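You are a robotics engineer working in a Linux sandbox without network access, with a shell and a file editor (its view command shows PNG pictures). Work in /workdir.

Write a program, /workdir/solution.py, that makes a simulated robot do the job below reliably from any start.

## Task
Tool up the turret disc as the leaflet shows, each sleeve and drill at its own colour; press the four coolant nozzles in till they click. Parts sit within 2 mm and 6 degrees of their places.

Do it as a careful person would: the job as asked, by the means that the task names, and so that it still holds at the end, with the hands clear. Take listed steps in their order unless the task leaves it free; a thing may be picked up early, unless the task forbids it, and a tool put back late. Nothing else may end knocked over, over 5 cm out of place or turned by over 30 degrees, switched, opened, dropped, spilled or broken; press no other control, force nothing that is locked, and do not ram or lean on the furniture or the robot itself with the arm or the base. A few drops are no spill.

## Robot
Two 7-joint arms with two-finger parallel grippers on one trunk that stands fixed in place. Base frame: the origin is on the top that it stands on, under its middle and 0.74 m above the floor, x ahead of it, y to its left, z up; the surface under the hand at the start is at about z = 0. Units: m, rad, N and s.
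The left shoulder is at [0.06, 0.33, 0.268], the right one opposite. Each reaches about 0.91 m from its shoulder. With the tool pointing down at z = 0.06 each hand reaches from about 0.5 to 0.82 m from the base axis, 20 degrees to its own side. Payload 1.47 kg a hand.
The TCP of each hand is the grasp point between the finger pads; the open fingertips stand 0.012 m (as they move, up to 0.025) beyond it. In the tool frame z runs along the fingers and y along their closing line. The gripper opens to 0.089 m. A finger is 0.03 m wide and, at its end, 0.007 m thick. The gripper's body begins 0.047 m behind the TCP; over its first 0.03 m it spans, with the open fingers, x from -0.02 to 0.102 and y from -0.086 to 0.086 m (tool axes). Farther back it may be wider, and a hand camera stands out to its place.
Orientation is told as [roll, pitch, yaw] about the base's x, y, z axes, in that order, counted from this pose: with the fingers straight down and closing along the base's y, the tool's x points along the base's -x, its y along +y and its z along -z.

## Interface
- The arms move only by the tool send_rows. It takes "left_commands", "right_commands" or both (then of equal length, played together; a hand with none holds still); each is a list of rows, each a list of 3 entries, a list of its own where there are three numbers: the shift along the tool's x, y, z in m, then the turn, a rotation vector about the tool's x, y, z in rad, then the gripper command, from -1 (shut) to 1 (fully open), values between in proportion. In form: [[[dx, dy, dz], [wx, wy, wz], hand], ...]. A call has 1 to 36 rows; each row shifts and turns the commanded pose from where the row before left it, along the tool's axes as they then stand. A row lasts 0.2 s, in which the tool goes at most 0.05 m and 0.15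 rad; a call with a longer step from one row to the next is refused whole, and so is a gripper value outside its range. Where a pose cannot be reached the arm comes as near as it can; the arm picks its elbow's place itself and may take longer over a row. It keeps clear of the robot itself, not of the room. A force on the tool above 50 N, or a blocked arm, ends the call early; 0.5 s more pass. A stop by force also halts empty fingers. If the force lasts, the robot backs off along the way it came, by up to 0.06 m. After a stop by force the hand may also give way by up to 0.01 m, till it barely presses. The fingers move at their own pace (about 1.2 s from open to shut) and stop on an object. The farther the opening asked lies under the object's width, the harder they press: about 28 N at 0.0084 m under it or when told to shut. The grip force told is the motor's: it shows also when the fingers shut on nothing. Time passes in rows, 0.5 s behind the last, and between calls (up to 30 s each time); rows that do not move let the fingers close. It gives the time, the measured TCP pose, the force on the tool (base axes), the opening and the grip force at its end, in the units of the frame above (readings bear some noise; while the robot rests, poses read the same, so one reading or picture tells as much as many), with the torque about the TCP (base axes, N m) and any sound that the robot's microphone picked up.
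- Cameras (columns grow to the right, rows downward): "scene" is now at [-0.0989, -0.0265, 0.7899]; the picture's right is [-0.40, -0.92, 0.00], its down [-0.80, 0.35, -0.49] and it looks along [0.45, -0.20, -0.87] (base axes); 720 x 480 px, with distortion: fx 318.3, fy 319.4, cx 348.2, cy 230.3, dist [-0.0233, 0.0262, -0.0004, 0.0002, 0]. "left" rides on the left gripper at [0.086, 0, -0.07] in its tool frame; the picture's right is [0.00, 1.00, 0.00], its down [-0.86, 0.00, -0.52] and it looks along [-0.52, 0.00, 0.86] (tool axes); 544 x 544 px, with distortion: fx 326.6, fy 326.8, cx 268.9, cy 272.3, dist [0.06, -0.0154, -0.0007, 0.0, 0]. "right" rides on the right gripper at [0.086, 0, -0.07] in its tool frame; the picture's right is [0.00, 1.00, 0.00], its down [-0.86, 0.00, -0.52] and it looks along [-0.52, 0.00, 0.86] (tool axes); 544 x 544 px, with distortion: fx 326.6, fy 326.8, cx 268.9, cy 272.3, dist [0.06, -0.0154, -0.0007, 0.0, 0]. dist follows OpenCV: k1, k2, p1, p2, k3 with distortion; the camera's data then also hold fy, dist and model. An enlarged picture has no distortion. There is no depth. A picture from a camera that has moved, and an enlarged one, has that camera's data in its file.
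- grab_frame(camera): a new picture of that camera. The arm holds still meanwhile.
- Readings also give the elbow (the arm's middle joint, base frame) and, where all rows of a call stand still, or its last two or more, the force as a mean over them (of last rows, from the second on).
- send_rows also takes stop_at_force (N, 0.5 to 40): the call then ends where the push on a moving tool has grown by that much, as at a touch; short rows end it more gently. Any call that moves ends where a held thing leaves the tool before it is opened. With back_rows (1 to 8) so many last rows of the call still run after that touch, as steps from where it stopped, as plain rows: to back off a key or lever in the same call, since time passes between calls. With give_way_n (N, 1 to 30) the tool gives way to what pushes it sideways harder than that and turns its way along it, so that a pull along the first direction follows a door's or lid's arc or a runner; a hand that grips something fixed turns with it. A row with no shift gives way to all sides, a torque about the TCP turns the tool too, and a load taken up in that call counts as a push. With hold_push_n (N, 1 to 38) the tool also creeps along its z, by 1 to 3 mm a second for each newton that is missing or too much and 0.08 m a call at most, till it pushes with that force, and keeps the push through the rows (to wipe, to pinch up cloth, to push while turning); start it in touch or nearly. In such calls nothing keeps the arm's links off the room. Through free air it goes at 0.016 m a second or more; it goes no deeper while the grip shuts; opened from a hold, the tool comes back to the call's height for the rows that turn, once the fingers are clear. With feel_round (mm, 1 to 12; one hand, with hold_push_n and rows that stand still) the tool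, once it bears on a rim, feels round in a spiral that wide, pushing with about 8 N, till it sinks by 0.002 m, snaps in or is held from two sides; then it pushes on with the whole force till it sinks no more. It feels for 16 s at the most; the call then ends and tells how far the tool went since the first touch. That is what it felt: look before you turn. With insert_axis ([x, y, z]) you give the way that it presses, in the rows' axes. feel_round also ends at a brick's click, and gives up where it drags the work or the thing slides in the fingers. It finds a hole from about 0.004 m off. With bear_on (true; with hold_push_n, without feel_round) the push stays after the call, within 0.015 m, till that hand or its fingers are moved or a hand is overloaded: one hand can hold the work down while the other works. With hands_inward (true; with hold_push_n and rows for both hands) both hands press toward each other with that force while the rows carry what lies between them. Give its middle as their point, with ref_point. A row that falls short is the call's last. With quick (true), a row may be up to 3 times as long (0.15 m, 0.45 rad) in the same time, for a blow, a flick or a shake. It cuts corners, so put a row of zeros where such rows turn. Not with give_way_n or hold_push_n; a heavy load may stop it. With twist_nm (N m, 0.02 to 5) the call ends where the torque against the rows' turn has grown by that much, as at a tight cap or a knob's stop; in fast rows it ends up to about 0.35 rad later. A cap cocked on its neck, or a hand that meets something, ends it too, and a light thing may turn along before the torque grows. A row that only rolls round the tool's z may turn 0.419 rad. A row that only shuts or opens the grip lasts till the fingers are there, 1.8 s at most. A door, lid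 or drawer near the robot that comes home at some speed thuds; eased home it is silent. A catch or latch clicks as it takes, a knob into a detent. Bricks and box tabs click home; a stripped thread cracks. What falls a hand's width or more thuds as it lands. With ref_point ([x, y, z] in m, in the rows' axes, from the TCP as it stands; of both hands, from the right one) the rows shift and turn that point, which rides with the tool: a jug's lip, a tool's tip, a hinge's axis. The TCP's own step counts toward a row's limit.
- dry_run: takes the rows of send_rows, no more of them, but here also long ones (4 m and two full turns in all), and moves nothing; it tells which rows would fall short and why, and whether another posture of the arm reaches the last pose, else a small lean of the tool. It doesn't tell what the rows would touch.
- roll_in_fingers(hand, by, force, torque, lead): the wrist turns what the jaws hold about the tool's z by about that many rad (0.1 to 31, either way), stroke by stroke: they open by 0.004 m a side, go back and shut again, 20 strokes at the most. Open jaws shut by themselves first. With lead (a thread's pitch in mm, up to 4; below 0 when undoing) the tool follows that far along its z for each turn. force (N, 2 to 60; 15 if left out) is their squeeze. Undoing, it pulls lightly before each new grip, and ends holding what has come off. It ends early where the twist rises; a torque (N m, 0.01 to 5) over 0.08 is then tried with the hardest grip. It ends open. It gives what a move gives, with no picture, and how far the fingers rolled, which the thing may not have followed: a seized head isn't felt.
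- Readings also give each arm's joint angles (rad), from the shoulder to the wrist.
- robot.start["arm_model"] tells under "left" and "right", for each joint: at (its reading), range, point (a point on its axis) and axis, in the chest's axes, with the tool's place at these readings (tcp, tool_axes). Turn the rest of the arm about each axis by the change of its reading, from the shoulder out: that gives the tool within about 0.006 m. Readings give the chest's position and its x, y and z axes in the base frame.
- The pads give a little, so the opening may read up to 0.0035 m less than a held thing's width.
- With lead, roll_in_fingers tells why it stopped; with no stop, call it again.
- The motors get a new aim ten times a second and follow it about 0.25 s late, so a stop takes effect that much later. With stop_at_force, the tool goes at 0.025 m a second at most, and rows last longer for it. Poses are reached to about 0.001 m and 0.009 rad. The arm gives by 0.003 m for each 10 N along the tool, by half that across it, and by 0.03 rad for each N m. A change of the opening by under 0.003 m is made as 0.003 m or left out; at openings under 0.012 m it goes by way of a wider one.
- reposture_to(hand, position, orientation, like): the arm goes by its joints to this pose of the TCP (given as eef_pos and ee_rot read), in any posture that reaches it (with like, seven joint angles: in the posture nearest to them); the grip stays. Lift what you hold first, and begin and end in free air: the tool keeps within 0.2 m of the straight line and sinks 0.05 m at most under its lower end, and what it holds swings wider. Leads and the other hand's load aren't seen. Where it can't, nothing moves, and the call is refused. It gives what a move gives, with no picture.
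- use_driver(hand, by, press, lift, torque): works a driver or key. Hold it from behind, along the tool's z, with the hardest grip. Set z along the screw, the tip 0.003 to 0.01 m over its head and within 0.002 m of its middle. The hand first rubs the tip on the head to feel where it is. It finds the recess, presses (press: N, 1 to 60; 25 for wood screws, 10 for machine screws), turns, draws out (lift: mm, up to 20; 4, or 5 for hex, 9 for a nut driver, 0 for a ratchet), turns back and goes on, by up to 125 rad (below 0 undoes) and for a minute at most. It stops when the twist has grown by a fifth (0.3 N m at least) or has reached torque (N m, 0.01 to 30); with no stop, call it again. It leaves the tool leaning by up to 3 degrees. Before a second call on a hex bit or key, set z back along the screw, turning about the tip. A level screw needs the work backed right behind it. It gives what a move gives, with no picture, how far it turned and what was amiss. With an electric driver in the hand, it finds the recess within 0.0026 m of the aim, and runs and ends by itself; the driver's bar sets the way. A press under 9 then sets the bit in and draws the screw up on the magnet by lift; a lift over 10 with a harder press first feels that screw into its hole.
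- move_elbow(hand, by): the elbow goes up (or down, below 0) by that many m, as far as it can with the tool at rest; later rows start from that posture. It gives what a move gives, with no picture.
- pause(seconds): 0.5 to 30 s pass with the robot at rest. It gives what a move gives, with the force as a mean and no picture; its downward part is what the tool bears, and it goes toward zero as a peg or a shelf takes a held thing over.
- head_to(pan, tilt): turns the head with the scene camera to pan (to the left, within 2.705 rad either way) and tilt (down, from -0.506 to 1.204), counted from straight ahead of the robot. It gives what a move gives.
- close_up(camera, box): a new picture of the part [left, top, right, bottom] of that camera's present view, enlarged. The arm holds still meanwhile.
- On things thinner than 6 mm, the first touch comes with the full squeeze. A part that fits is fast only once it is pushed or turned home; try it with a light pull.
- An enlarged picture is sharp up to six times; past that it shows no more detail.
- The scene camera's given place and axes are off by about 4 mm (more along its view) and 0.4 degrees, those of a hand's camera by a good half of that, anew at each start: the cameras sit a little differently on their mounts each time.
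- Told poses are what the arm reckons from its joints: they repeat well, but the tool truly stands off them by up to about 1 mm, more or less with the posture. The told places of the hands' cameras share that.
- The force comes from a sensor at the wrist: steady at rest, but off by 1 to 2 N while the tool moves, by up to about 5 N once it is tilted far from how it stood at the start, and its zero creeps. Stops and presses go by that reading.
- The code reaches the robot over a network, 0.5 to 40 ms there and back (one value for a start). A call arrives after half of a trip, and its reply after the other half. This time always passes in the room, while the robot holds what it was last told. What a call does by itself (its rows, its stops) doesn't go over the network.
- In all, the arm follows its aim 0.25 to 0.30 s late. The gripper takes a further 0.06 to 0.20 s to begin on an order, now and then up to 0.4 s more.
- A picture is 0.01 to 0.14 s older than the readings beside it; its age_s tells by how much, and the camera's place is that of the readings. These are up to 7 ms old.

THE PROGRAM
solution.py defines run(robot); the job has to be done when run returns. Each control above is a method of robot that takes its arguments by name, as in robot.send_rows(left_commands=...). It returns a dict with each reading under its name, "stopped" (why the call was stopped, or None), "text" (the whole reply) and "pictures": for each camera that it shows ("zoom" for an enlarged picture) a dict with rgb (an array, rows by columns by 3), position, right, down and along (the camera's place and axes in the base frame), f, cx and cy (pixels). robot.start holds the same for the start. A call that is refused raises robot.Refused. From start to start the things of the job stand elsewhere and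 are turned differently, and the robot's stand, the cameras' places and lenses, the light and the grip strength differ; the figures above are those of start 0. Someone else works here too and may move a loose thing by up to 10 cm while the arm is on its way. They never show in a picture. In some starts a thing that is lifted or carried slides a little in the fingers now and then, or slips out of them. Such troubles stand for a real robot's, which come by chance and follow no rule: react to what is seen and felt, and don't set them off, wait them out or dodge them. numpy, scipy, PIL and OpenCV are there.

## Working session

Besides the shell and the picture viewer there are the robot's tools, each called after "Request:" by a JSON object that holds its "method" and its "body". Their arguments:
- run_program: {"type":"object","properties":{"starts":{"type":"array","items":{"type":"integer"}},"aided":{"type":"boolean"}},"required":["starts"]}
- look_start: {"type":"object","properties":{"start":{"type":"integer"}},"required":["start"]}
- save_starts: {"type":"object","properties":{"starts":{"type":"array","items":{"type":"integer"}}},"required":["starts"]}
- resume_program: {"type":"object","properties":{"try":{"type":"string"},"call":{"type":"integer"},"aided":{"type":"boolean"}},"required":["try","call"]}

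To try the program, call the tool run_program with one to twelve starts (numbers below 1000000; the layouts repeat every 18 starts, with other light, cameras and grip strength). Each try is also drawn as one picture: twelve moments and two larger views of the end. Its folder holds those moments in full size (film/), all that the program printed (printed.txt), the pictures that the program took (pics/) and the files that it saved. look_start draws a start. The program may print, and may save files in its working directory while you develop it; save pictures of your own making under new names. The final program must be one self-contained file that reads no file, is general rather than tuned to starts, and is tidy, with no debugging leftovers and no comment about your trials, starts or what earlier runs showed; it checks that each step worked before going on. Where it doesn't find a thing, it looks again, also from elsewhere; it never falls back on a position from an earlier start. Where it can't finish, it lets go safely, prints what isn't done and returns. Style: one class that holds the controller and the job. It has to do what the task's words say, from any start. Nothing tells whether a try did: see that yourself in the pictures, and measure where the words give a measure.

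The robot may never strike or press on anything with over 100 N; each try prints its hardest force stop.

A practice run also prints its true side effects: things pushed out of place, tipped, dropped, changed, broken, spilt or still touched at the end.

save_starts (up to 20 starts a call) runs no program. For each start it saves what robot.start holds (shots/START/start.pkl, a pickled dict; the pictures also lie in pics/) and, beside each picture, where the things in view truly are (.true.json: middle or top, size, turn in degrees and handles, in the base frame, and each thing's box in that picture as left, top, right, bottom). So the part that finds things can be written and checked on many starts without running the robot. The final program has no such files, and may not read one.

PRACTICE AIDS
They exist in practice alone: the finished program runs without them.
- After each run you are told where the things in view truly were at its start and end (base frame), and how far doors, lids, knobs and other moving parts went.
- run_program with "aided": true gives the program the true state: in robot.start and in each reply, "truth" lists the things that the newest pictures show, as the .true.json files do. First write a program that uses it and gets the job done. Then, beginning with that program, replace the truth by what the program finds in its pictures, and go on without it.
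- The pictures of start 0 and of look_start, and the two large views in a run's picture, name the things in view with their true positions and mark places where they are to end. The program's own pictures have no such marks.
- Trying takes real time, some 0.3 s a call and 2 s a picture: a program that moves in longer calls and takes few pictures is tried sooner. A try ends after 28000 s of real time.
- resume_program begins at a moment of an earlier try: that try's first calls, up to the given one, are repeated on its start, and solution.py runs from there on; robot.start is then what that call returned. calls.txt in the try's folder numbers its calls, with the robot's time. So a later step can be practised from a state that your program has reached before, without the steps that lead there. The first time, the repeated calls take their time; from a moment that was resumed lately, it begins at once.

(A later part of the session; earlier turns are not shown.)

```bash
cd /workdir; sed -n '/v87\] confirmed/,/v131\] confirmed/p' runs/033_start6/log.txt | grep -v " fit \| press \|respot\|spotted\| down " | cut -c1-175 | head -40; sed -n '/v195\] confirmed/,/v205\] confirmed/p' runs/033_start6/log.txt | grep -v " fit \| press \|respot\|spotted\| down " | cut -c1-175
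```

```text
[783s c392 v87] confirmed 0.27 0.73 [ 0.464 -0.094  0.02  -0.696 -1.459 -0.692] -0.0
[783s c393 v87] ===== gold holder right to gold carrier [0.58 0.47 0.08 1.68 0.94 0.  ] [ 0.91  0.47  0.07  3.98 -0.63 -0.  ] 1 0.016 0.0085
[808s c400 v88] shut 0.0161 [0.1 0.6 0.5] [ 0.01 -0.16  0.2   1.47  0.99 -6.54]
[817s c405 v90] held 0.52 [  0.3   0.1 -20.6   0.2 -65.5  -0.7]
[817s c405 v90] TROUBLE the gold holder has moved too far in the fingers
[820s c407 v90] ===== gold holder right to table [ 0.92  0.47  0.21  3.99 -0.63 -0.01] [-1.33  0.42  0.08  4.48  0.88  0.  ] 2 0.016 0.0
[833s c410 v90] lower None [ 0.1  0.  -4.6] [-1.54  0.63  2.84 -3.82  2.09  0.15]
[895s c429 v97] confirmed 0.37 0.85 [ 0.185 -0.743  0.024 -0.026  3.141  0.013] -1.0
[895s c430 v97] ===== gold holder right to table [-1.3   0.43  0.03  4.46  1.05 -0.01] [-1.31  0.43  0.03  1.83 -0.52 -0.  ] 2 0.046 0.028
[927s c436 v98] shut 0.046 [ 0.1 -0.1  1. ] [ 0.17  0.28  0.52  2.54  0.37 -2.63]
[940s c440 v98] lower stopped in row 17 (r [-0.2 -0.9 -3.1] [ 0.08 -0.66 -0.41  2.26  1.21 -4.66]
[1005s c459 v105] confirmed 0.28 0.74 [ 0.178 -0.748  0.02  -1.926 -0.521 -1.92 ] -0.0
[1005s c460 v105] ===== gold holder right to gold carrier [-1.24  0.43  0.07  1.77  1.15  0.  ] [ 0.69  0.43  0.07  1.59 -0.42  0.  ] 1 0.016 0.0042
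[1031s c467 v106] shut 0.0161 [ 0.  -0.1  1.3] [-0.2  -0.04 -0.16  1.59 -4.27 -2.73]
[1039s c472 v108] held 0.56 [ -0.4  -0.1   1.3  -1.  -38.4  -0.1]
[1042s c474 v108] lower stopped in row 2 (ri [-0.3 -0.4 -4.4] [-21.97   0.16 -43.71   1.18  -8.47   0.9 ]
[1047s c480 v109] held 0.51 [ -0.6  -0.3  -3.6  -0.4 -29.8   0.4]
[1047s c480 v109] proud 45.8
[1049s c483 v111] held 0.76 [   7.5    0.5  -22.1   -0.5 -429.5   -3.8]
[1049s c483 v111] TROUBLE the gold holder has moved too far in the fingers
[1055s c485 v111] ===== gold holder right to table [ 0.68  0.43  0.21  1.6  -0.49 -0.01] [-1.25  0.43  0.08  1.78  0.65  0.  ] 2 0.016 0.0065
[1066s c488 v111] lower stopped in row 17 (r [ 0.2 -0.3 -2.6] [-0.54  0.22  1.93  2.43  0.    0.45]
[1131s c507 v118] confirmed 0.28 0.74 [ 0.177 -0.747  0.02  -1.926 -0.522 -1.911] -0.01
[1131s c508 v118] ===== gold holder right to gold carrier [-1.24  0.43  0.07  1.77  1.16  0.01] [ 0.69  0.43  0.07  1.59 -0.42 -0.  ] 1 0.016 0.0042
[1156s c515 v119] shut 0.0161 [-0.8  0.8  1. ] [ 0.22 -0.26  0.49  2.71 -0.32 -6.96]
[1165s c520 v121] held 0.54 [  1.3  -0.   -3.8   0.8 -34.5  -0.1]
[1168s c522 v121] lower stopped in row 2 (ri [-0.2 -0.8 -1.2] [-20.89   0.18 -42.96  -1.04  -5.32   1.09]
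[1175s c530 v122] held 0.75 [   2.7   -0.   -19.4    2.7 -439.1   -2.1]
[1175s c530 v122] proud 28.4
[1179s c533 v124] held 0.63 [-1.   0.2 -1.7  0.8 -4.5  0. ]
[1179s c533 v124] TROUBLE the gold holder has moved too far in the fingers
[1188s c535 v124] ===== gold holder right to table [ 0.66  0.43  0.2   1.62 -0.89 -0.01] [-1.25  0.43  0.09  1.78  0.67  0.01] 2 0.016 0.0068
[1199s c538 v124] lower None [-0.6 -0.4 -3.6] [-2.89  0.27  3.92 -3.28  3.52 -0.88]
[1265s c557 v131] confirmed 0.29 0.76 [ 0.156 -0.759  0.02  -1.939 -0.517 -1.916] -0.01
[1891s c804 v195] confirmed 0.38 0.86 [ 0.233 -0.495  0.024  3.065  0.668  0.006] -1.0
[1891s c805 v195] ===== black holder right to table [-0.72  0.24  0.03  4.29  0.    0.01] [1.39 0.44 0.03 4.37 0.   0.  ] 3 0.046 0.0235
[1921s c811 v196] shut 0.046 [-0.3  0.2  0.1] [-0.1   0.06 -0.19 -0.84  2.21  1.19]
[1936s c816 v196] lower stopped in row 17 (r [-0.2  0.2 -4.9] [-0.23  0.04  0.18 -1.16 -2.21 -4.8 ]
[1943s c820 v196] unwound [-0.442, -0.471, 1.801, 2.293, 0.634, 0.838, -1.691] [1.358, -0.216, 0.028, 1.716, 0.007, 1.644, -1.236] None
[1950s c824 v197] right hand would fall short: row 16, 17, 18, 19, 20, 21, 22, 23, 24, 25 (row 16: the arm would meet the other arm; short by 0.002 m and 0.087 rad; another po
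[1950s c825 v197] right hand would fall short: row 16, 17, 18, 19, 20, 21, 22, 23, 24, 25 (row 16: the arm would meet the other arm; short by 0.002 m and 0.087 rad; another po
[1957s c829 v198] right hand would fall short: row 4, 5, 6, 7, 8, 9, 10, 11, 12, 13, 14, 15, 16, 17, 18 (row 4: the arm would meet the other arm; short by 0.003 m and 0.087 ra
[1957s c830 v198] right hand would fall short: row 4, 5, 6, 7, 8, 9, 10, 11, 12, 13, 14, 15, 16, 17, 18 (row 4: the arm would meet the other arm; short by 0.003 m and 0.087 ra
[1957s c831 v198] right hand would fall short: row 4, 5, 6, 7, 8, 9, 10, 11, 12, 13, 14, 15, 16, 17, 18, 19, 20 (row 4: the arm would meet the other arm; short by 0.002 m and 
[1957s c832 v198] right hand would fall short: row 4, 5, 6, 7, 8, 9, 10, 11, 12, 13, 14, 15, 16, 17, 18, 19, 20 (row 4: the arm would meet the other arm; short by 0.002 m and 
[1957s c833 v198] right hand would fall short: row 5, 6, 7, 8, 9, 10, 11, 12, 13, 14, 15, 16, 17, 18, 19, 20, 21, 22, 23, 24, 25, 26 (row 5: the arm would meet the other arm; 
[1957s c834 v198] right hand would fall short: row 5, 6, 7, 8, 9, 10, 11, 12, 13, 14, 15, 16, 17, 18, 19, 20, 21, 22, 23, 24, 25, 26 (row 5: the arm would meet the other arm; 
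[1964s c838 v199] right hand would fall short: row 29 (row 29: the arm would meet the other arm; short by 0.029 m and 0.0 rad; another posture of the arm reaches the last pose
[1964s c839 v199] right hand would fall short: row 29 (row 29: the arm would meet the other arm; short by 0.029 m and 0.0 rad; another posture of the arm reaches the last pose
[1964s c840 v199] right hand would fall short: row 31 (row 31: the arm would meet the other arm; short by 0.028 m and 0.0 rad; another posture of the arm reaches the last pose
[1964s c841 v199] right hand would fall short: row 31 (row 31: the arm would meet the other arm; short by 0.028 m and 0.0 rad; another posture of the arm reaches the last pose
[1968s c844 v200] confirmed 0.34 0.82 [ 0.148  0.099  0.024 -0.801 -3.029  0.024] -1.0
[1968s c845 v200] right hand would fall short: row 3, 4, 5, 6, 7, 8, 9, 10, 11, 12, 13, 14, 15, 16, 17, 18, 19, 20, 21 (row 3: the arm would meet the other arm; short by 0.009
[1968s c846 v200] right hand would fall short: row 3, 4, 5, 6, 7, 8, 9, 10, 11, 12, 13, 14, 15, 16, 17, 18, 19, 20, 21 (row 3: the arm would meet the other arm; short by 0.009
[1968s c847 v200] right hand would fall short: row 3, 4, 5, 6, 7, 8, 9, 10, 11, 12, 13, 14, 15, 16, 17, 18, 19, 20, 21, 22, 23, 24, 25 (row 3: the arm would meet the other arm
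[1968s c848 v200] right hand would fall short: row 3, 4, 5, 6, 7, 8, 9, 10, 11, 12, 13, 14, 15, 16, 17, 18, 19, 20, 21 (row 3: the arm would meet the other arm; short by 0.009
[1968s c849 v200] right hand would fall short: row 3, 4, 5, 6, 7, 8, 9, 10, 11, 12, 13, 14, 15, 16, 17, 18, 19, 20 (row 3: the arm would meet the other arm; short by 0.009 m a
[1968s c850 v200] right hand would fall short: row 3, 4, 5, 6, 7, 8, 9, 10, 11, 12, 13, 14, 15, 16, 17, 31, 32, 33 (row 3: the arm would meet the other arm; short by 0.004 m a
[1968s c851 v200] right hand would fall short: row 3, 4, 5, 6, 7, 8, 9, 10, 11, 12, 13, 14, 15, 16, 17, 18, 19, 20, 21, 22, 23 (row 3: the arm would meet the other arm; short 
[1968s c852 v200] right hand would fall short: row 3, 4, 5, 6, 7, 8, 9, 10, 11, 12, 13, 14, 15, 16, 17, 18, 19, 20, 21 (row 3: the arm would meet the other arm; short by 0.004
[1968s c853 v200] right hand would fall short: row 3, 4, 5, 6, 7, 8, 9, 10, 11, 12, 13, 14, 15, 16, 17, 18, 19, 20, 21, 22, 23, 24 (row 3: the arm would meet the other arm; sh
[1968s c854 v200] right hand would fall short: row 3, 4, 5, 6, 7, 8, 9, 10, 11, 12, 13, 14, 15, 16, 17, 18, 19, 20, 21, 22, 23 (row 3: the arm would meet the other arm; short 
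[1968s c855 v200] right hand would fall short: row 3, 4, 5, 6, 7, 8, 9, 10, 11, 12, 13, 14, 15, 16, 17, 18, 19, 20, 21, 22 (row 3: the arm would meet the other arm; short by 0
[1968s c856 v200] right hand would fall short: row 3, 4, 5, 6, 7, 8, 9, 10, 11, 12, 13, 14, 15, 16, 17, 18, 19, 20, 21, 22, 23, 24, 25 (row 3: the arm would meet the other arm
[1968s c857 v200] right hand would fall short: row 3, 4, 5, 6, 7, 8, 9, 10, 11, 12, 13, 14, 15, 16, 17, 18, 19, 20, 21, 22 (row 3: the arm would meet the other arm; short by 0
[1968s c858 v200] right hand would fall short: row 3, 4, 5, 6, 7, 8, 9, 10, 11, 12, 13, 14, 15, 16, 17, 18, 19, 20, 21, 22, 23, 24, 25 (row 3: the arm would meet the other arm
[1968s c859 v200] right hand would fall short: row 3, 4, 5, 6, 7, 8, 9, 10, 11, 12, 13, 14, 15, 16, 17, 18, 19, 20, 21, 22, 23, 24, 25 (row 3: the arm would meet the other arm
[1968s c860 v200] right hand would fall short: row 3, 4, 5, 6, 7, 8, 9, 10, 11, 12, 13, 14, 15, 16, 17, 18, 19, 20, 21, 22 (row 3: the arm would meet the other arm; short by 0
[1968s c861 v200] right hand would fall short: row 3, 4, 5, 6, 7, 8, 9, 10, 11, 12, 13, 14, 15, 16, 17, 18, 19, 33, 34 (row 3: the arm would meet the other arm; short by 0.005
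[1968s c862 v200] right hand would fall short: row 3, 4, 5, 6, 7, 8, 9, 10, 11, 12, 13, 14, 15, 16, 17, 18, 19, 20, 21, 22 (row 3: the arm would meet the other arm; short by 0
[1968s c863 v200] right hand would fall short: row 3, 4, 5, 6, 7, 8, 9, 10, 11, 12, 13, 14, 15, 16, 17, 18, 19, 20, 21, 22 (row 3: the arm would meet the other arm; short by 0
[1968s c864 v200] right hand would fall short: row 3, 4, 5, 6, 7, 8, 9, 10, 11, 12, 13, 14, 15, 16, 17, 18, 19, 20 (row 3: the arm would meet the other arm; short by 0.005 m a
[1968s c865 v200] right hand would fall short: row 2, 3, 4, 5, 6, 7, 8, 9, 10, 11, 12, 13, 14 (row 2: the arm would meet the other arm; short by 0.005 m and 0.175 rad; another
[1968s c866 v200] right hand would fall short: row 2, 3, 4, 5, 6, 7, 8, 9, 10, 11, 12, 13, 14 (row 2: the arm would meet the other arm; short by 0.005 m and 0.175 rad; another
[1968s c867 v200] right hand would fall short: row 2, 3, 4, 5, 6, 7, 8, 9, 10, 11, 12, 13, 14 (row 2: the arm would meet the other arm; short by 0.005 m and 0.175 rad; another
[1968s c868 v200] right hand would fall short: row 6, 7, 8, 9, 10, 11, 12, 13, 14, 15, 16, 17, 18, 19, 20 (row 6: the arm would meet the other arm; short by 0.003 m and 0.157 
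[1968s c869 v200] right hand would fall short: row 4, 5, 6, 7, 8, 9, 10, 11 (row 4: the arm would meet the other arm; short by 0.006 m and 0.314 rad; another posture of the ar
[1968s c870 v200] right hand would fall short: row 3, 4, 5, 6, 7, 8, 9, 10, 11, 12, 13, 14, 15, 16, 17, 18, 19, 20, 21, 22, 23, 24, 25, 26, 27 (row 3: the arm would meet the o
[1968s c871 v200] right hand would fall short: row 4, 5, 6, 7, 8, 9, 10, 11 (row 4: the arm would meet the other arm; short by 0.006 m and 0.314 rad; another posture of the ar
[1968s c872 v200] right hand would fall short: row 4, 5, 6, 7, 8, 9, 10, 11 (row 4: the arm would meet the other arm; short by 0.006 m and 0.314 rad; another posture of the ar
[1968s c873 v200] right hand would fall short: row 3, 4, 5, 6, 7, 8, 9, 10, 11, 12, 13, 14, 15, 16, 17, 18, 19, 20, 21, 22, 23, 24, 25, 26, 27 (row 3: the arm would meet the o
[1968s c874 v200] right hand would fall short: row 2, 3, 4, 5, 6, 7, 8, 9, 10, 11, 12, 13, 14 (row 2: the arm would meet the other arm; short by 0.005 m and 0.175 rad; another
[1968s c875 v200] right hand would fall short: row 3, 4, 5, 6, 7, 8, 9, 10, 11, 12, 13, 14, 15, 16, 17, 18, 19, 20, 21, 22, 23, 24, 25 (row 3: the arm would meet the other arm
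[1968s c876 v200] right hand would fall short: row 3, 4, 5, 6, 7, 8, 9, 10, 11, 12, 13, 14, 15, 16, 17, 18, 19, 20, 21 (row 3: the arm would meet the other arm; short by 0.005
[1968s c877 v200] right hand would fall short: row 2, 3, 4, 5, 6, 7, 8, 9, 10, 11, 12, 13, 14 (row 2: the arm would meet the other arm; short by 0.005 m and 0.157 rad; another
[1968s c878 v200] right hand would fall short: row 3, 4, 5, 6, 7, 8, 9, 10, 11, 12, 13, 14, 15, 16, 17, 18, 19, 20, 21 (row 3: the arm would meet the other arm; short by 0.004
[1968s c879 v200] right hand would fall short: row 2, 3, 4, 5, 6, 7, 8, 9, 10, 11, 12, 13, 14 (row 2: the arm would meet the other arm; short by 0.004 m and 0.105 rad; another
[1968s c880 v200] right hand would fall short: row 2, 3, 4, 5, 6, 7, 8, 9, 10, 11, 12 (row 2: the arm would meet the other arm; short by 0.005 m and 0.175 rad; another posture
[1968s c881 v200] right hand would fall short: row 2, 3, 4, 5, 6, 7, 8, 9, 10, 11, 12, 13, 14 (row 2: the arm would meet the other arm; short by 0.005 m and 0.175 rad; another
[1968s c882 v200] right hand would fall short: row 2, 3, 4, 5, 6, 7, 8, 9, 10, 11, 12, 13, 14 (row 2: the arm would meet the other arm; short by 0.005 m and 0.157 rad; another
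[1968s c883 v200] right hand would fall short: row 2, 3, 4, 5, 6, 7, 8, 9, 10, 11, 12, 13, 14 (row 2: the arm would meet the other arm; short by 0.005 m and 0.157 rad; another
[1968s c884 v200] right hand would fall short: row 2, 3, 4, 5, 6, 7, 8, 9, 10, 11, 12, 13, 14 (row 2: the arm would meet the other arm; short by 0.004 m and 0.105 rad; another
[1968s c885 v200] right hand would fall short: row 7, 8, 9, 10, 11, 12, 13, 14, 15, 16, 17, 18, 19 (row 7: the arm would meet the other arm; short by 0.003 m and 0.157 rad; an
[1968s c886 v200] right hand would fall short: row 4, 5, 6, 7, 8, 9, 10 (row 4: the arm would meet the other arm; short by 0.003 m and 0.157 rad; another posture of the arm re
[1968s c887 v200] right hand would fall short: row 6, 7, 8, 9, 10, 11, 12, 13, 14, 15, 16, 17, 18, 19 (row 6: the arm would meet the other arm; short by 0.003 m and 0.14 rad; 
[1968s c888 v200] right hand would fall short: row 4, 5, 6, 7, 8, 9, 10 (row 4: the arm would meet the other arm; short by 0.006 m and 0.262 rad; another posture of the arm re
[1968s c889 v200] right hand would fall short: row 2, 3, 4, 5, 6, 7, 8, 9, 10, 11, 12, 13 (row 2: the arm would meet the other arm; short by 0.005 m and 0.175 rad; another pos
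[1968s c890 v200] right hand would fall short: row 3, 4, 5, 6, 7, 8, 9, 10, 11, 12, 13, 14, 15, 16, 17, 18, 19, 20 (row 3: the arm would meet the other arm; short by 0.01 m an
[1968s c891 v200] ===== black holder right to table [ 1.37  0.44  0.06  3.35 -0.01 -0.01] [1.37 0.44 0.06 3.34 0.   0.  ] 3 0.02 0.053
[2227s c897 v201] shut 0.0195 [-0.3  0.5  0.3] [ 0.38  0.52 -0.15 -2.33 -1.49  1.51]
[2235s c901 v201] lower stopped in row 17 (r [-0.2  0.  -4.7] [-0.51  0.01 -0.26 -2.67 -1.51  1.69]
[2249s c910 v203] right hand would fall short: row 4, 5, 6, 7, 8, 9, 10, 11, 12, 13, 14, 15, 16, 17, 18 (row 4: the arm would meet the other arm; short by 0.002 m and 0.07 rad
[2249s c911 v203] right hand would fall short: row 4, 5, 6, 7, 8, 9, 10, 11, 12, 13, 14, 15, 16, 17, 18 (row 4: the arm would meet the other arm; short by 0.002 m and 0.07 rad
[2249s c912 v203] right hand would fall short: row 4, 5, 6, 7, 8, 9, 10, 11, 12, 13, 14, 15, 16, 17, 18, 19, 20 (row 4: the arm would meet the other arm; short by 0.002 m and 
[2249s c913 v203] right hand would fall short: row 4, 5, 6, 7, 8, 9, 10, 11, 12, 13, 14, 15, 16, 17, 18, 19, 20 (row 4: the arm would meet the other arm; short by 0.002 m and 
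[2256s c917 v204] right hand would fall short: row 29 (row 29: the arm would meet the other arm; short by 0.025 m and 0.0 rad; another posture of the arm reaches the last pose
[2256s c918 v204] right hand would fall short: row 29 (row 29: the arm would meet the other arm; short by 0.025 m and 0.0 rad; another posture of the arm reaches the last pose
[2256s c919 v204] right hand would fall short: row 31 (row 31: the arm would meet the other arm; short by 0.026 m and 0.0 rad; another posture of the arm reaches the last pose
[2256s c920 v204] right hand would fall short: row 31 (row 31: the arm would meet the other arm; short by 0.026 m and 0.0 rad; another posture of the arm reaches the last pose
[2260s c923 v205] confirmed 0.35 0.83 [ 0.148  0.099  0.024 -0.825 -3.025 -0.003] -1.0
```

```bash
cd /workdir && ls && wc -l job.py dev.py && cat build
```

```text
RESUME
__pycache__
all18.py
base.py
build
cal0.npy
d_look.py
dev.py
ed.py
finder.py
finder_b.py
geo.py
job.py
job_v1.py
job_v2.py
job_v3.py
job_v4.py
job_v5.py
job_v6.py
job_v7.py
job_v8.py
job_v9.py
lay.py
lg
m2.py
m3.py
m_disc.py
m_disc2.py
m_disc3.py
m_grip.py
m_noz.py
m_parts.py
m_rings.py
m_sl.py
mont.py
pics
runs
shots
show.py
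smoke.py
solution.py
st_held.py
start0
story.py
t_agree.py
t_find.py
t_noz.py
t_opt.py
t_plan.py
t_seat.py
t_survey.py
t_z.py
tail_m.py
tail_x.py
tail_y.py
v
  1782 job.py
    94 dev.py
  1876 total
#!/bin/bash
cd /workdir
if [ "$1" = final ]; then cp job.py solution.py; else cat job.py dev.py $1 > solution.py; fi
python3 -m py_compile solution.py
```

```bash
cd /workdir && sed -n 1,420p job.py
```

```text
"""Tools up the turret disc as the leaflet shows.

The hand cameras find the disc, the carriers and the racks by colour, and measure them by
fitting their edges.  Each part is then picked, measured in the fingers, set into its
hole under a force guard, and looked at once more where it sits.
"""
import contextlib
import heapq
import itertools
from types import SimpleNamespace as Record

import cv2
import numpy as np
from numpy.linalg import inv as inverse
from scipy.optimize import least_squares, linear_sum_assignment
from scipy.spatial import ConvexHull
from scipy.spatial.transform import Rotation

PI = np.pi
HANDS = ("left", "right")
OPEN = 0.089
DOWN = np.diag([-1.0, 1.0, -1.0])
TURNS = np.arange(12) * PI / 6
MOVES_PER_PART = 16
CLEAR, FAINT = 0.5, 0.35  # shares of a fixture's edges that agree with a picture

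# The leaflet: stations count anticlockwise from the arrow.
HOLDER_STATIONS = {"stopper": 5, "gold holder": 7, "silver holder": 3, "black holder": 1}
COLOUR_STATIONS = {"red": 2, "yellow": 8, "blue": 4, "green": 6}

# The kit, in metres.
DISC_TOP, HUB_TOP, STATION_CIRCLE, NOZZLE_CIRCLE = 0.070, 0.078, 0.092, 0.053
CARRIER_TOP, RACK_TOP, BLOCK_TOP = 0.040, 0.028, 0.034
CARRIER_SLOTS = (-0.093, -0.031, 0.031, 0.093)
RACK_SLOTS = (-0.084, -0.028, 0.028, 0.084)
SLEEVE_ROW, NOZZLE_ROW = -0.024, 0.026
BORE_FLOOR, BORE_TOP, FLANGE = 0.012, 0.036, 0.010
DRILL_FOOT, DRILL_BAND = 0.008, (0.038, 0.048)
DRILLS = {"green": (0.007, 0.110), "red": (0.005, 0.082), "yellow": (0.008, 0.092), "blue": (0.006, 0.102)}
SLEEVES = ("blue", "green", "red", "yellow")
CARRIERS = {"gold carrier": ("boring holder", "gold holder", "boring holder", "silver holder"),
            "orange carrier": ("boring holder", "black holder", "boring holder", "stopper")}
RACKS = ("rack", "block", *CARRIERS)
BIT_ENDS = {"black holder": 0.052, "gold holder": 0.056, "silver holder": 0.060}
PAINT = {"table": (160, 160, 150), "steel": (150, 148, 145), "hub": (80, 82, 84), "hole": (35, 35, 33),
         "carrier": (52, 72, 102), "wood": (165, 122, 68), "paper": (175, 170, 160), "print": (95, 92, 86),
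         "red": (180, 55, 50), "yellow": (205, 160, 40), "blue": (52, 85, 160), "green": (52, 130, 75),
         "boring holder": (95, 93, 92), "black holder": (55, 54, 54), "gold holder": (215, 175, 55),
         "silver holder": (195, 190, 185), "stopper": (210, 90, 38)}


class Trouble(Exception):
    """Something went amiss that another try may mend."""


class Lost(Exception):
    """The job cannot be finished."""


class HemmedIn(Lost):
    """A part cannot be moved as things now stand round it."""


# ---------------------------------------------------------------- geometry

def frame(position=(0, 0, 0), axes=np.eye(3)):
    pose = np.eye(4)
    pose[:3, :3], pose[:3, 3] = axes, position
    return pose


def nudge(step):
    """The pose of a shift and a rotation vector."""
    return frame(step[:3], Rotation.from_rotvec(step[3:]).as_matrix())


def step_of(pose):
    return np.r_[pose[:3, 3], Rotation.from_matrix(pose[:3, :3]).as_rotvec()]


def upright(x=0.0, y=0.0, z=0.0, yaw=0.0):
    return nudge([x, y, z, 0, 0, yaw])


def raised(pose, height):
    return upright(z=height) @ pose


def backed(tool, length):
    return tool @ upright(z=-length)


def tool_axes(yaw, tilt, roll=0.0):
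    return Rotation.from_euler("yxz", [tilt, roll, yaw]).as_matrix() @ DOWN


def moved(pose, points):
    return np.asarray(points) @ pose[:3, :3].T + pose[:3, 3]


def moved_edges(pose, edges):
    return np.c_[moved(pose, edges[:, :3]), edges[:, 3:] @ pose[:3, :3].T]


def yaw_of(pose):
    return np.arctan2(-pose[..., 0, 1], pose[..., 1, 1])


def wrapped(angle):
    return (angle + PI) % (2 * PI) - PI


def polygon(radius, count, centre=(0, 0)):
    angles = (np.arange(count) + 0.5) * 2 * PI / count
    return np.c_[np.cos(angles), np.sin(angles)] * radius + centre


def rectangle(x0, x1, y0, y1):
    return np.array([(x0, y0), (x1, y0), (x1, y1), (x0, y1)])


def level(outline, z):
    return np.c_[outline, np.full(len(outline), z)]


def prism(outline, z0, z1):
    return np.vstack([level(outline, z0), level(outline, z1)])


def line_edge(a, b, pitch=0.0015):
    """Points along an edge, each with its direction."""
    a, b = np.array(a, float), np.array(b, float)
    length = np.linalg.norm(b - a)
    count = max(1, int(length / pitch))
    points = a + (b - a) * ((np.arange(count) + 0.5) / count)[:, None]
    return np.c_[points, np.tile((b - a) / length, (count, 1))]


def loop_edge(outline, z, pitch=0.0015):
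    corners = level(outline, z)
    return np.vstack([line_edge(a, b, pitch) for a, b in zip(corners, np.roll(corners, -1, 0))])


def ring_edge(radius, z, centre=(0, 0), pitch=0.0015):
    unit = polygon(1.0, max(16, int(2 * PI * radius / pitch)))
    return np.c_[level(unit * radius + centre, z), level(unit[:, ::-1] * (-1, 1), 0)]


def ring_edges(*rings, pitch=0.0015):
    return [ring_edge(radius, z, pitch=pitch) for radius, z in rings]


def hole_edge(radius, z, centre=(0, 0), chamfer=0.0012):
    return np.vstack([ring_edge(radius + chamfer, z, centre), ring_edge(radius, z - chamfer, centre)])


def make_shape(solids=(), edges=(), turned=(), **facts):
    """A body of convex solids and of turned sections (radius and height at either end)."""
    solids = list(solids) + [np.vstack([level(polygon(r0, 16), z0), level(polygon(r1, 16), z1)])
                             for r0, z0, r1, z1 in turned]
    planes = [np.unique(ConvexHull(solid).equations.round(6), axis=0) for solid in solids]
    edges = np.vstack(edges) if len(edges) else np.zeros((1, 6))
    return Record(solids=solids, corners=np.vstack(solids), planes=planes, turned=turned, edges=edges,
                  points=np.vstack([*solids, edges[::4, :3]]), middle=(edges.min(0) + edges.max(0))[:3] / 2, **facts)


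def make_grip(width, centres, turns=TURNS, beyond=(0, 0, 1, -1), stage=0, spare=0.012):
    """A way to grip a part: at points on its middle line, with the jaws at these turns about its axis.

    The pads have to keep beyond a plane, and can bring the part no nearer to the disc than that stage.
    """
    return Record(width=width, gap=width + spare, centres=centres, turns=turns, beyond=np.array(beyond), stage=stage)


def stem_grip(width, stem):
    return make_grip(width, [(0, 0, -0.5 * stem), (0, 0, -0.75 * stem)], beyond=(0, 0, -1, 0.0015), stage=2)


def station_pose(number, circle=STATION_CIRCLE, z=DISC_TOP):
    return upright(yaw=(number - 1) * PI / 4) @ upright(circle, 0, z)


def part_shapes():
    """The parts, each with its origin where it rests on its axis and with x outward.

    stem and top: how far it reaches under and over the origin; sunk: how deep it goes into
    its seat; tips: the height of the fingertips on it; hold: the length that they then cover;
    keyed: whether its turn matters.  The first of its grips is the one to mount it with.
    """
    body = np.array([(-0.02, -0.023), (0.018, -0.023), (0.026, -0.015), (0.026, 0.015), (0.018, 0.023),
                     (-0.02, 0.023)])
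    shank, shank_end = (0.01, -0.034, 0.01, 0), ring_edges((0.01, -0.0327), (0.0086, -0.034), pitch=0.001)
    shapes = {
        "nozzle": make_shape(
            turned=[(0.004, -0.007, 0.004, 0), (0.0075, 0, 0.0075, 0.013), (0.0056, 0.014, 0.0022, 0.026)],
            edges=ring_edges((0.004, -0.0062), (0.0075, 0.0003), (0.0075, 0.0129), (0.0065, 0.014), (0.0022, 0.026),
                             (0.0012, 0.026), pitch=0.001),
            stem=0.007, top=0.026, sunk=0.007, tips=0.002, hold=0.011, keyed=False,
            grips=[make_grip(0.015, [(0, 0, 0.0075), (0, 0, 0.01)])]),
        "stopper": make_shape(
            turned=[(0.01, -0.022, 0.01, 0), (0.017, 0, 0.017, 0.0125), (0.017, 0.0125, 0.0155, 0.014)],
            edges=ring_edges((0.01, -0.0205), (0.0086, -0.022), (0.017, 0.0004), (0.017, 0.0125), (0.0155, 0.014)),
            stem=0.022, top=0.014, sunk=0.022, tips=0.002, hold=0.011, keyed=False,
            grips=[make_grip(0.034, [(0, 0, 0.0075)]), stem_grip(0.02, 0.022)]),
        "boring holder": make_shape(
            solids=[prism(body, 0, BORE_FLOOR)], turned=[shank, (0.0195, BORE_FLOOR, 0.0195, BORE_TOP)],
            edges=[loop_edge(body, 0.0002), loop_edge(body, BORE_FLOOR - 0.0001), hole_edge(0.01275, BORE_TOP)]
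            + shank_end + ring_edges((0.0195, BORE_TOP - 0.0005), (0.019, BORE_TOP)),
            stem=0.034, top=BORE_TOP, sunk=0.034, tips=0.015, hold=0.021, keyed=True,
            grips=[make_grip(0.039, [(0, 0, 0.0255), (0, 0, 0.03)], beyond=(0, 0, 1, BORE_FLOOR + 0.0015)),
                   make_grip(0.046, [(0, 0, 0.006)], (0, PI), stage=1), stem_grip(0.02, 0.034)])}
    for name, end in BIT_ENDS.items():
        shapes[name] = make_shape(
            solids=[prism(body, 0, 0.024), prism(rectangle(0.026, end, -0.008, 0.008), 0.003, 0.02)], turned=[shank],
            edges=[loop_edge(body, 0.0003), loop_edge(body, 0.0238), *shank_end]
            + [line_edge((*corner, 0), (*corner, 0.024)) for corner in body]
            + [ring_edge(radius, 0.0257, (x, 0)) for x in (-0.006, 0.012) for radius in (0.0045, 0.0022)],
            stem=0.034, top=0.0257, sunk=0.034, tips=0.004, hold=0.02, keyed=True,
            grips=[make_grip(0.046, [(0, 0, 0.014)], (0, PI), spare=0.007), stem_grip(0.02, 0.034),
                   make_grip(0.016, [(0.036, 0, 0.0115)], (0, PI), (1, 0, 0, 0.0275), stage=1)])
    for colour, (radius, length) in DRILLS.items():
        shapes[colour + " sleeve"] = make_shape(
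            turned=[(0.0125, -0.021, 0.0125, 0), (0.017, 0, 0.017, FLANGE)],
            edges=ring_edges((0.0125, -0.02), (0.017, 0.0004), (0.017, FLANGE - 0.0005), (0.0165, FLANGE),
                             (radius + 0.00025, -0.021)) + [hole_edge(radius + 0.00025, FLANGE)],
            stem=0.021, top=FLANGE, sunk=0.021, tips=0.0015, hold=0.008, keyed=False,
            grips=[make_grip(0.034, [(0, 0, 0.0055)]), stem_grip(0.025, 0.021)])
        shapes[colour + " drill"] = make_shape(
            solids=[prism(polygon(radius, 12), 0.05, length)], turned=[(radius, 0, radius, 0.05)],
            edges=ring_edges(*[(radius, z) for z in (0.0008, *DRILL_BAND)], pitch=0.0005),
            stem=0.0, top=length, sunk=BORE_TOP + FLANGE - BORE_FLOOR, tips=length - 0.034, hold=0.032, keyed=False,
            grips=[make_grip(2 * radius, [(0, 0, z) for z in np.linspace(length - 0.018, 0.012, 4)])])
    return shapes


def fixture_shapes():
    def slab(half_x, half_y, top):
        outline = rectangle(-half_x, half_x, -half_y, half_y)
        return make_shape([prism(outline, 0, top)], [loop_edge(outline, top, 0.002)], top=top, half=(half_x, half_y))

    rim, hub = polygon(0.12 / np.cos(PI / 8), 8), polygon(0.0714 / np.cos(PI / 8), 8)
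    edges = [loop_edge(rim, DISC_TOP, 0.003), loop_edge(hub, DISC_TOP, 0.002), loop_edge(hub, HUB_TOP - 0.0012, 0.002),
             loop_edge(0.983 * hub, HUB_TOP, 0.002)]
    edges += [hole_edge(0.0102, DISC_TOP, station_pose(n)[:2, 3]) for n in range(1, 9)]
    for number in COLOUR_STATIONS.values():
        centre = station_pose(number, NOZZLE_CIRCLE)[:2, 3]
        edges += [ring_edge(0.013, HUB_TOP, centre), hole_edge(0.0042, HUB_TOP, centre)]
    stand = [(x, y, z) for x in (-0.21, 0.21) for y, z in ((-0.097, 0), (0.097, 0), (0.053, 0.265), (0.058, 0.265))]
    shapes = {name: slab(0.04, 0.13, CARRIER_TOP) for name in CARRIERS}
    shapes.update(
        disc=make_shape([prism(rim, 0, DISC_TOP), prism(hub, DISC_TOP, HUB_TOP - 0.0013)], edges, top=HUB_TOP, half=(0.1, 0.1)),
        rack=slab(0.05, 0.115, RACK_TOP), block=slab(0.035, 0.115, BLOCK_TOP), leaflet=make_shape([np.array(stand)]))
    return shapes


def fingertip(opening):
    """How far the fingertips stand beyond the TCP; they swing on links."""
    return np.sqrt(0.055 ** 2 - (opening / 2 - 0.009) ** 2) - 0.030


def gripper_boxes(opening):
    """The gripper as boxes (x0, x1, y0, y1, z0, z1) in the tool frame."""
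    tip, pad = fingertip(opening), opening / 2
    finger = [(-0.015, 0.015, pad, pad + 0.007, tip - 0.012, tip),
              (-0.0155, 0.0155, pad, pad + 0.013, tip - 0.040, tip - 0.012),
              (-0.015, 0.015, pad - 0.003, pad + 0.022, tip - 0.055, tip - 0.040),
              (-0.010, 0.010, pad - 0.005, pad + 0.043, tip - 0.090, tip - 0.055)]
    return finger + [(x0, x1, -y1, -y0, z0, z1) for x0, x1, y0, y1, z0, z1 in finger] + [
        (-0.028, 0.028, -0.051, 0.051, -0.08, -0.045), (-0.056, 0.04, -0.051, 0.051, -0.19, -0.08),
        (-0.055, 0.055, -0.055, 0.055, -0.29, -0.19), (0.072, 0.12, -0.02, 0.02, -0.11, -0.058)]


def box_planes(box):
    return np.c_[np.repeat(np.eye(3), 2, 0) * np.tile([-1, 1], 3)[:, None], np.array(box) * np.tile([1, -1], 3)]


def box_points(box, pitch):
    spans = [np.linspace(a, b, int(np.ceil((b - a) / pitch)) + 1) for a, b in np.reshape(box, (3, 2))]
    return np.array(list(itertools.product(*spans)))


def colour_features(rgb):
    """Brightness and two colour differences in logarithms, so that a cast is only an offset."""
    logs = np.log(np.asarray(rgb, np.float32) + 12)
    return (logs @ np.array([[0.2, 1, 0.5], [0.2, -1, 0.5], [0.2, 0, -1]])).astype(np.float32)


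def sample(image, uv):
    uv = np.asarray(uv, np.float32)
    flat = uv.reshape(-1, uv.shape[-2], 2)
    values = cv2.remap(image, flat[..., 0], flat[..., 1], cv2.INTER_LINEAR, borderMode=cv2.BORDER_REPLICATE)
    return values.reshape(*uv.shape[:-1], -1)


def contrast(image, scale):
    """The products of the gradients (xx, xy, yy) at a scale in pixels."""
    smooth = cv2.GaussianBlur(image, (0, 0), 0.7 * scale)
    dx, dy = (cv2.Sobel(smooth, -1, *order) * scale / 8 for order in ((1, 0), (0, 1)))
    return np.dstack([(dx * dx).sum(2), (dx * dy).sum(2), (dy * dy).sum(2)])


def edginess(products, normal):
    """How clearly such products show an edge with that normal, from 0 to 1."""
    xx, xy, yy = np.moveaxis(products, -1, 0)
    across = xx * normal[..., 0] ** 2 + 2 * xy * normal[..., 0] * normal[..., 1] + yy * normal[..., 1] ** 2
    across, along = np.sqrt(np.abs(across)), np.sqrt(np.abs(xx + yy - across))
    return np.maximum(across - 1.5 * along, 0) / (across + 5)


def project(view, points):
    local = moved(inverse(view.eye), points)
    return local[..., :2] / np.maximum(local[..., 2:], 1e-3) * view.f + view.centre


class TurretJob:
    """The controller of both arms and the job they do."""

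    def __init__(self, robot):
        self.robot = robot
        self.readings = dict(robot.start)
        self.shapes = {**part_shapes(), **fixture_shapes()}
        self.fixtures, self.parts, self.free_spots = {}, [], []
        self.table = Record(name="table", pose=np.eye(4))
        self.todo = self.steps()
        self.held = self.in_hand = None
        self.hand = "right"
        self.opening = {hand: OPEN for hand in HANDS}
        self.aim = {hand: self.tool(hand) for hand in HANDS}
        self.calibrated = set()
        self.clicked = False
        self.mount, self.shoulder = {}, {}
        chest = frame(robot.start["chest position"], np.transpose(robot.start["chest axes"]))
        for hand in HANDS:
            picture = robot.start["pictures"][hand]
            axes = Rotation.from_matrix(np.transpose([picture[k] for k in ("right", "down", "along")])).as_matrix()
            self.mount[hand] = inverse(self.tool(hand)) @ frame(picture["position"], axes)
            self.shoulder[hand] = moved(chest, robot.start["arm_model"][hand]["point"][0])
        self.lens = {hand: robot.start["pictures"][hand] for hand in HANDS}
        column = make_shape(turned=[(0.07, 0, 0.055, 0.35)])
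        self.columns = [Record(shape=column, pose=upright(*place[:2]))
                        for place in (chest[:3, 3], *self.shoulder.values())]

    def note(self, *words):
        pass

    # ------------------------------------------------------------ moving

    def tool(self, hand=None):
        hand = hand or self.hand
        axes = Rotation.from_euler("xyz", self.readings[hand + "_ee_rot"]).as_matrix() @ DOWN
        return frame(self.readings[hand + "_eef_pos"], axes)

    def force(self):
        return np.array(self.readings[self.hand + "_force"])

    def width(self):
        return self.readings[self.hand + "_gripper_width"]

    def rows_through(self, poses):
        grip = float(2 * self.opening[self.hand] / OPEN - 1)
        poses = [self.aim[self.hand], *poses]
        steps = [step_of(inverse(a) @ b).tolist() for a, b in zip(poses, poses[1:])]
        return {self.hand + "_commands": [[step[:3], step[3:], grip] for step in steps]}

    def send(self, poses, loaded=False, **options):
        """Plays rows through the poses and keeps track of the commanded pose; gives why they ended early."""
        for first in range(0, len(poses), 36):
            chunk = poses[first:first + 36]
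            self.readings = self.robot.send_rows(**self.rows_through(chunk), **options)
            stopped = self.readings["stopped"] or ("out of reach" if "out of reach" in self.readings["text"] else None)
            miss = step_of(inverse(chunk[-1]) @ self.tool())
            miss[:3] *= 1 if stopped or np.linalg.norm(miss[:3]) > 0.0015 else 0.5
            miss[3:] *= 1 if np.linalg.norm(miss[3:]) > 0.03 else 0.1
            self.aim[self.hand] = chunk[-1] if loaded and not stopped else chunk[-1] @ nudge(miss)
            self.clicked |= "snap" in str(self.readings.get("heard")) or "click" in str(self.readings.get("heard"))
            if stopped:
                return stopped
        return None

    def stay(self, rows=1, **options):
        return self.send([self.aim[self.hand]] * rows, **options)

    @staticmethod
    def straight(start, goal, pitch=0.03):
        turn = step_of(inverse(start) @ goal)[3:]
        shift = goal[:3, 3] - start[:3, 3]
        count = int(max(np.linalg.norm(shift) / pitch, np.linalg.norm(turn) / 0.1)) + 1
        return [frame(start[:3, 3] + shift * share, start[:3, :3] @ Rotation.from_rotvec(turn * share).as_matrix())
                for share in np.arange(1, count + 1) / count]

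    def follow(self, poses):
        stopped = self.send(poses + poses[-1:])
        self.check_hold(stopped)
        if stopped:
            raise Trouble(f"a move ended early ({stopped})")

    def shift_to(self, goal, pitch=0.03):
        self.follow(self.straight(self.aim[self.hand], goal, pitch))

    def set_opening(self, opening):
        self.opening[self.hand] = float(np.clip(opening, 0, OPEN))
        self.stay()

    def polar(self, pose, hand=None):
        """Bearing and distance from the shoulder, height, twist from that bearing, tilt and roll."""
        x, y = pose[:2, 3] - self.shoulder[hand or self.hand][:2]
        bearing = np.arctan2(y, x)
        return np.array([bearing, np.hypot(x, y), pose[2, 3], (yaw_of(pose) - bearing) % (2 * PI),
                         np.arctan2(pose[2, 0], -pose[2, 2]), np.arcsin(np.clip(pose[2, 1], -1, 1))])

    def polar_now(self):
        place = self.polar(self.aim[self.hand])
        wrist = self.readings[self.hand + "_joint angles"][6]
        twist = PI - wrist if self.hand == "right" else PI + wrist
        place[3] = twist + wrapped(place[3] - twist)
        return place

    def from_polar(self, place):
        bearing, distance, z, twist, tilt, roll = place
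        x, y = self.shoulder[self.hand][:2] + distance * np.array([np.cos(bearing), np.sin(bearing)])
```

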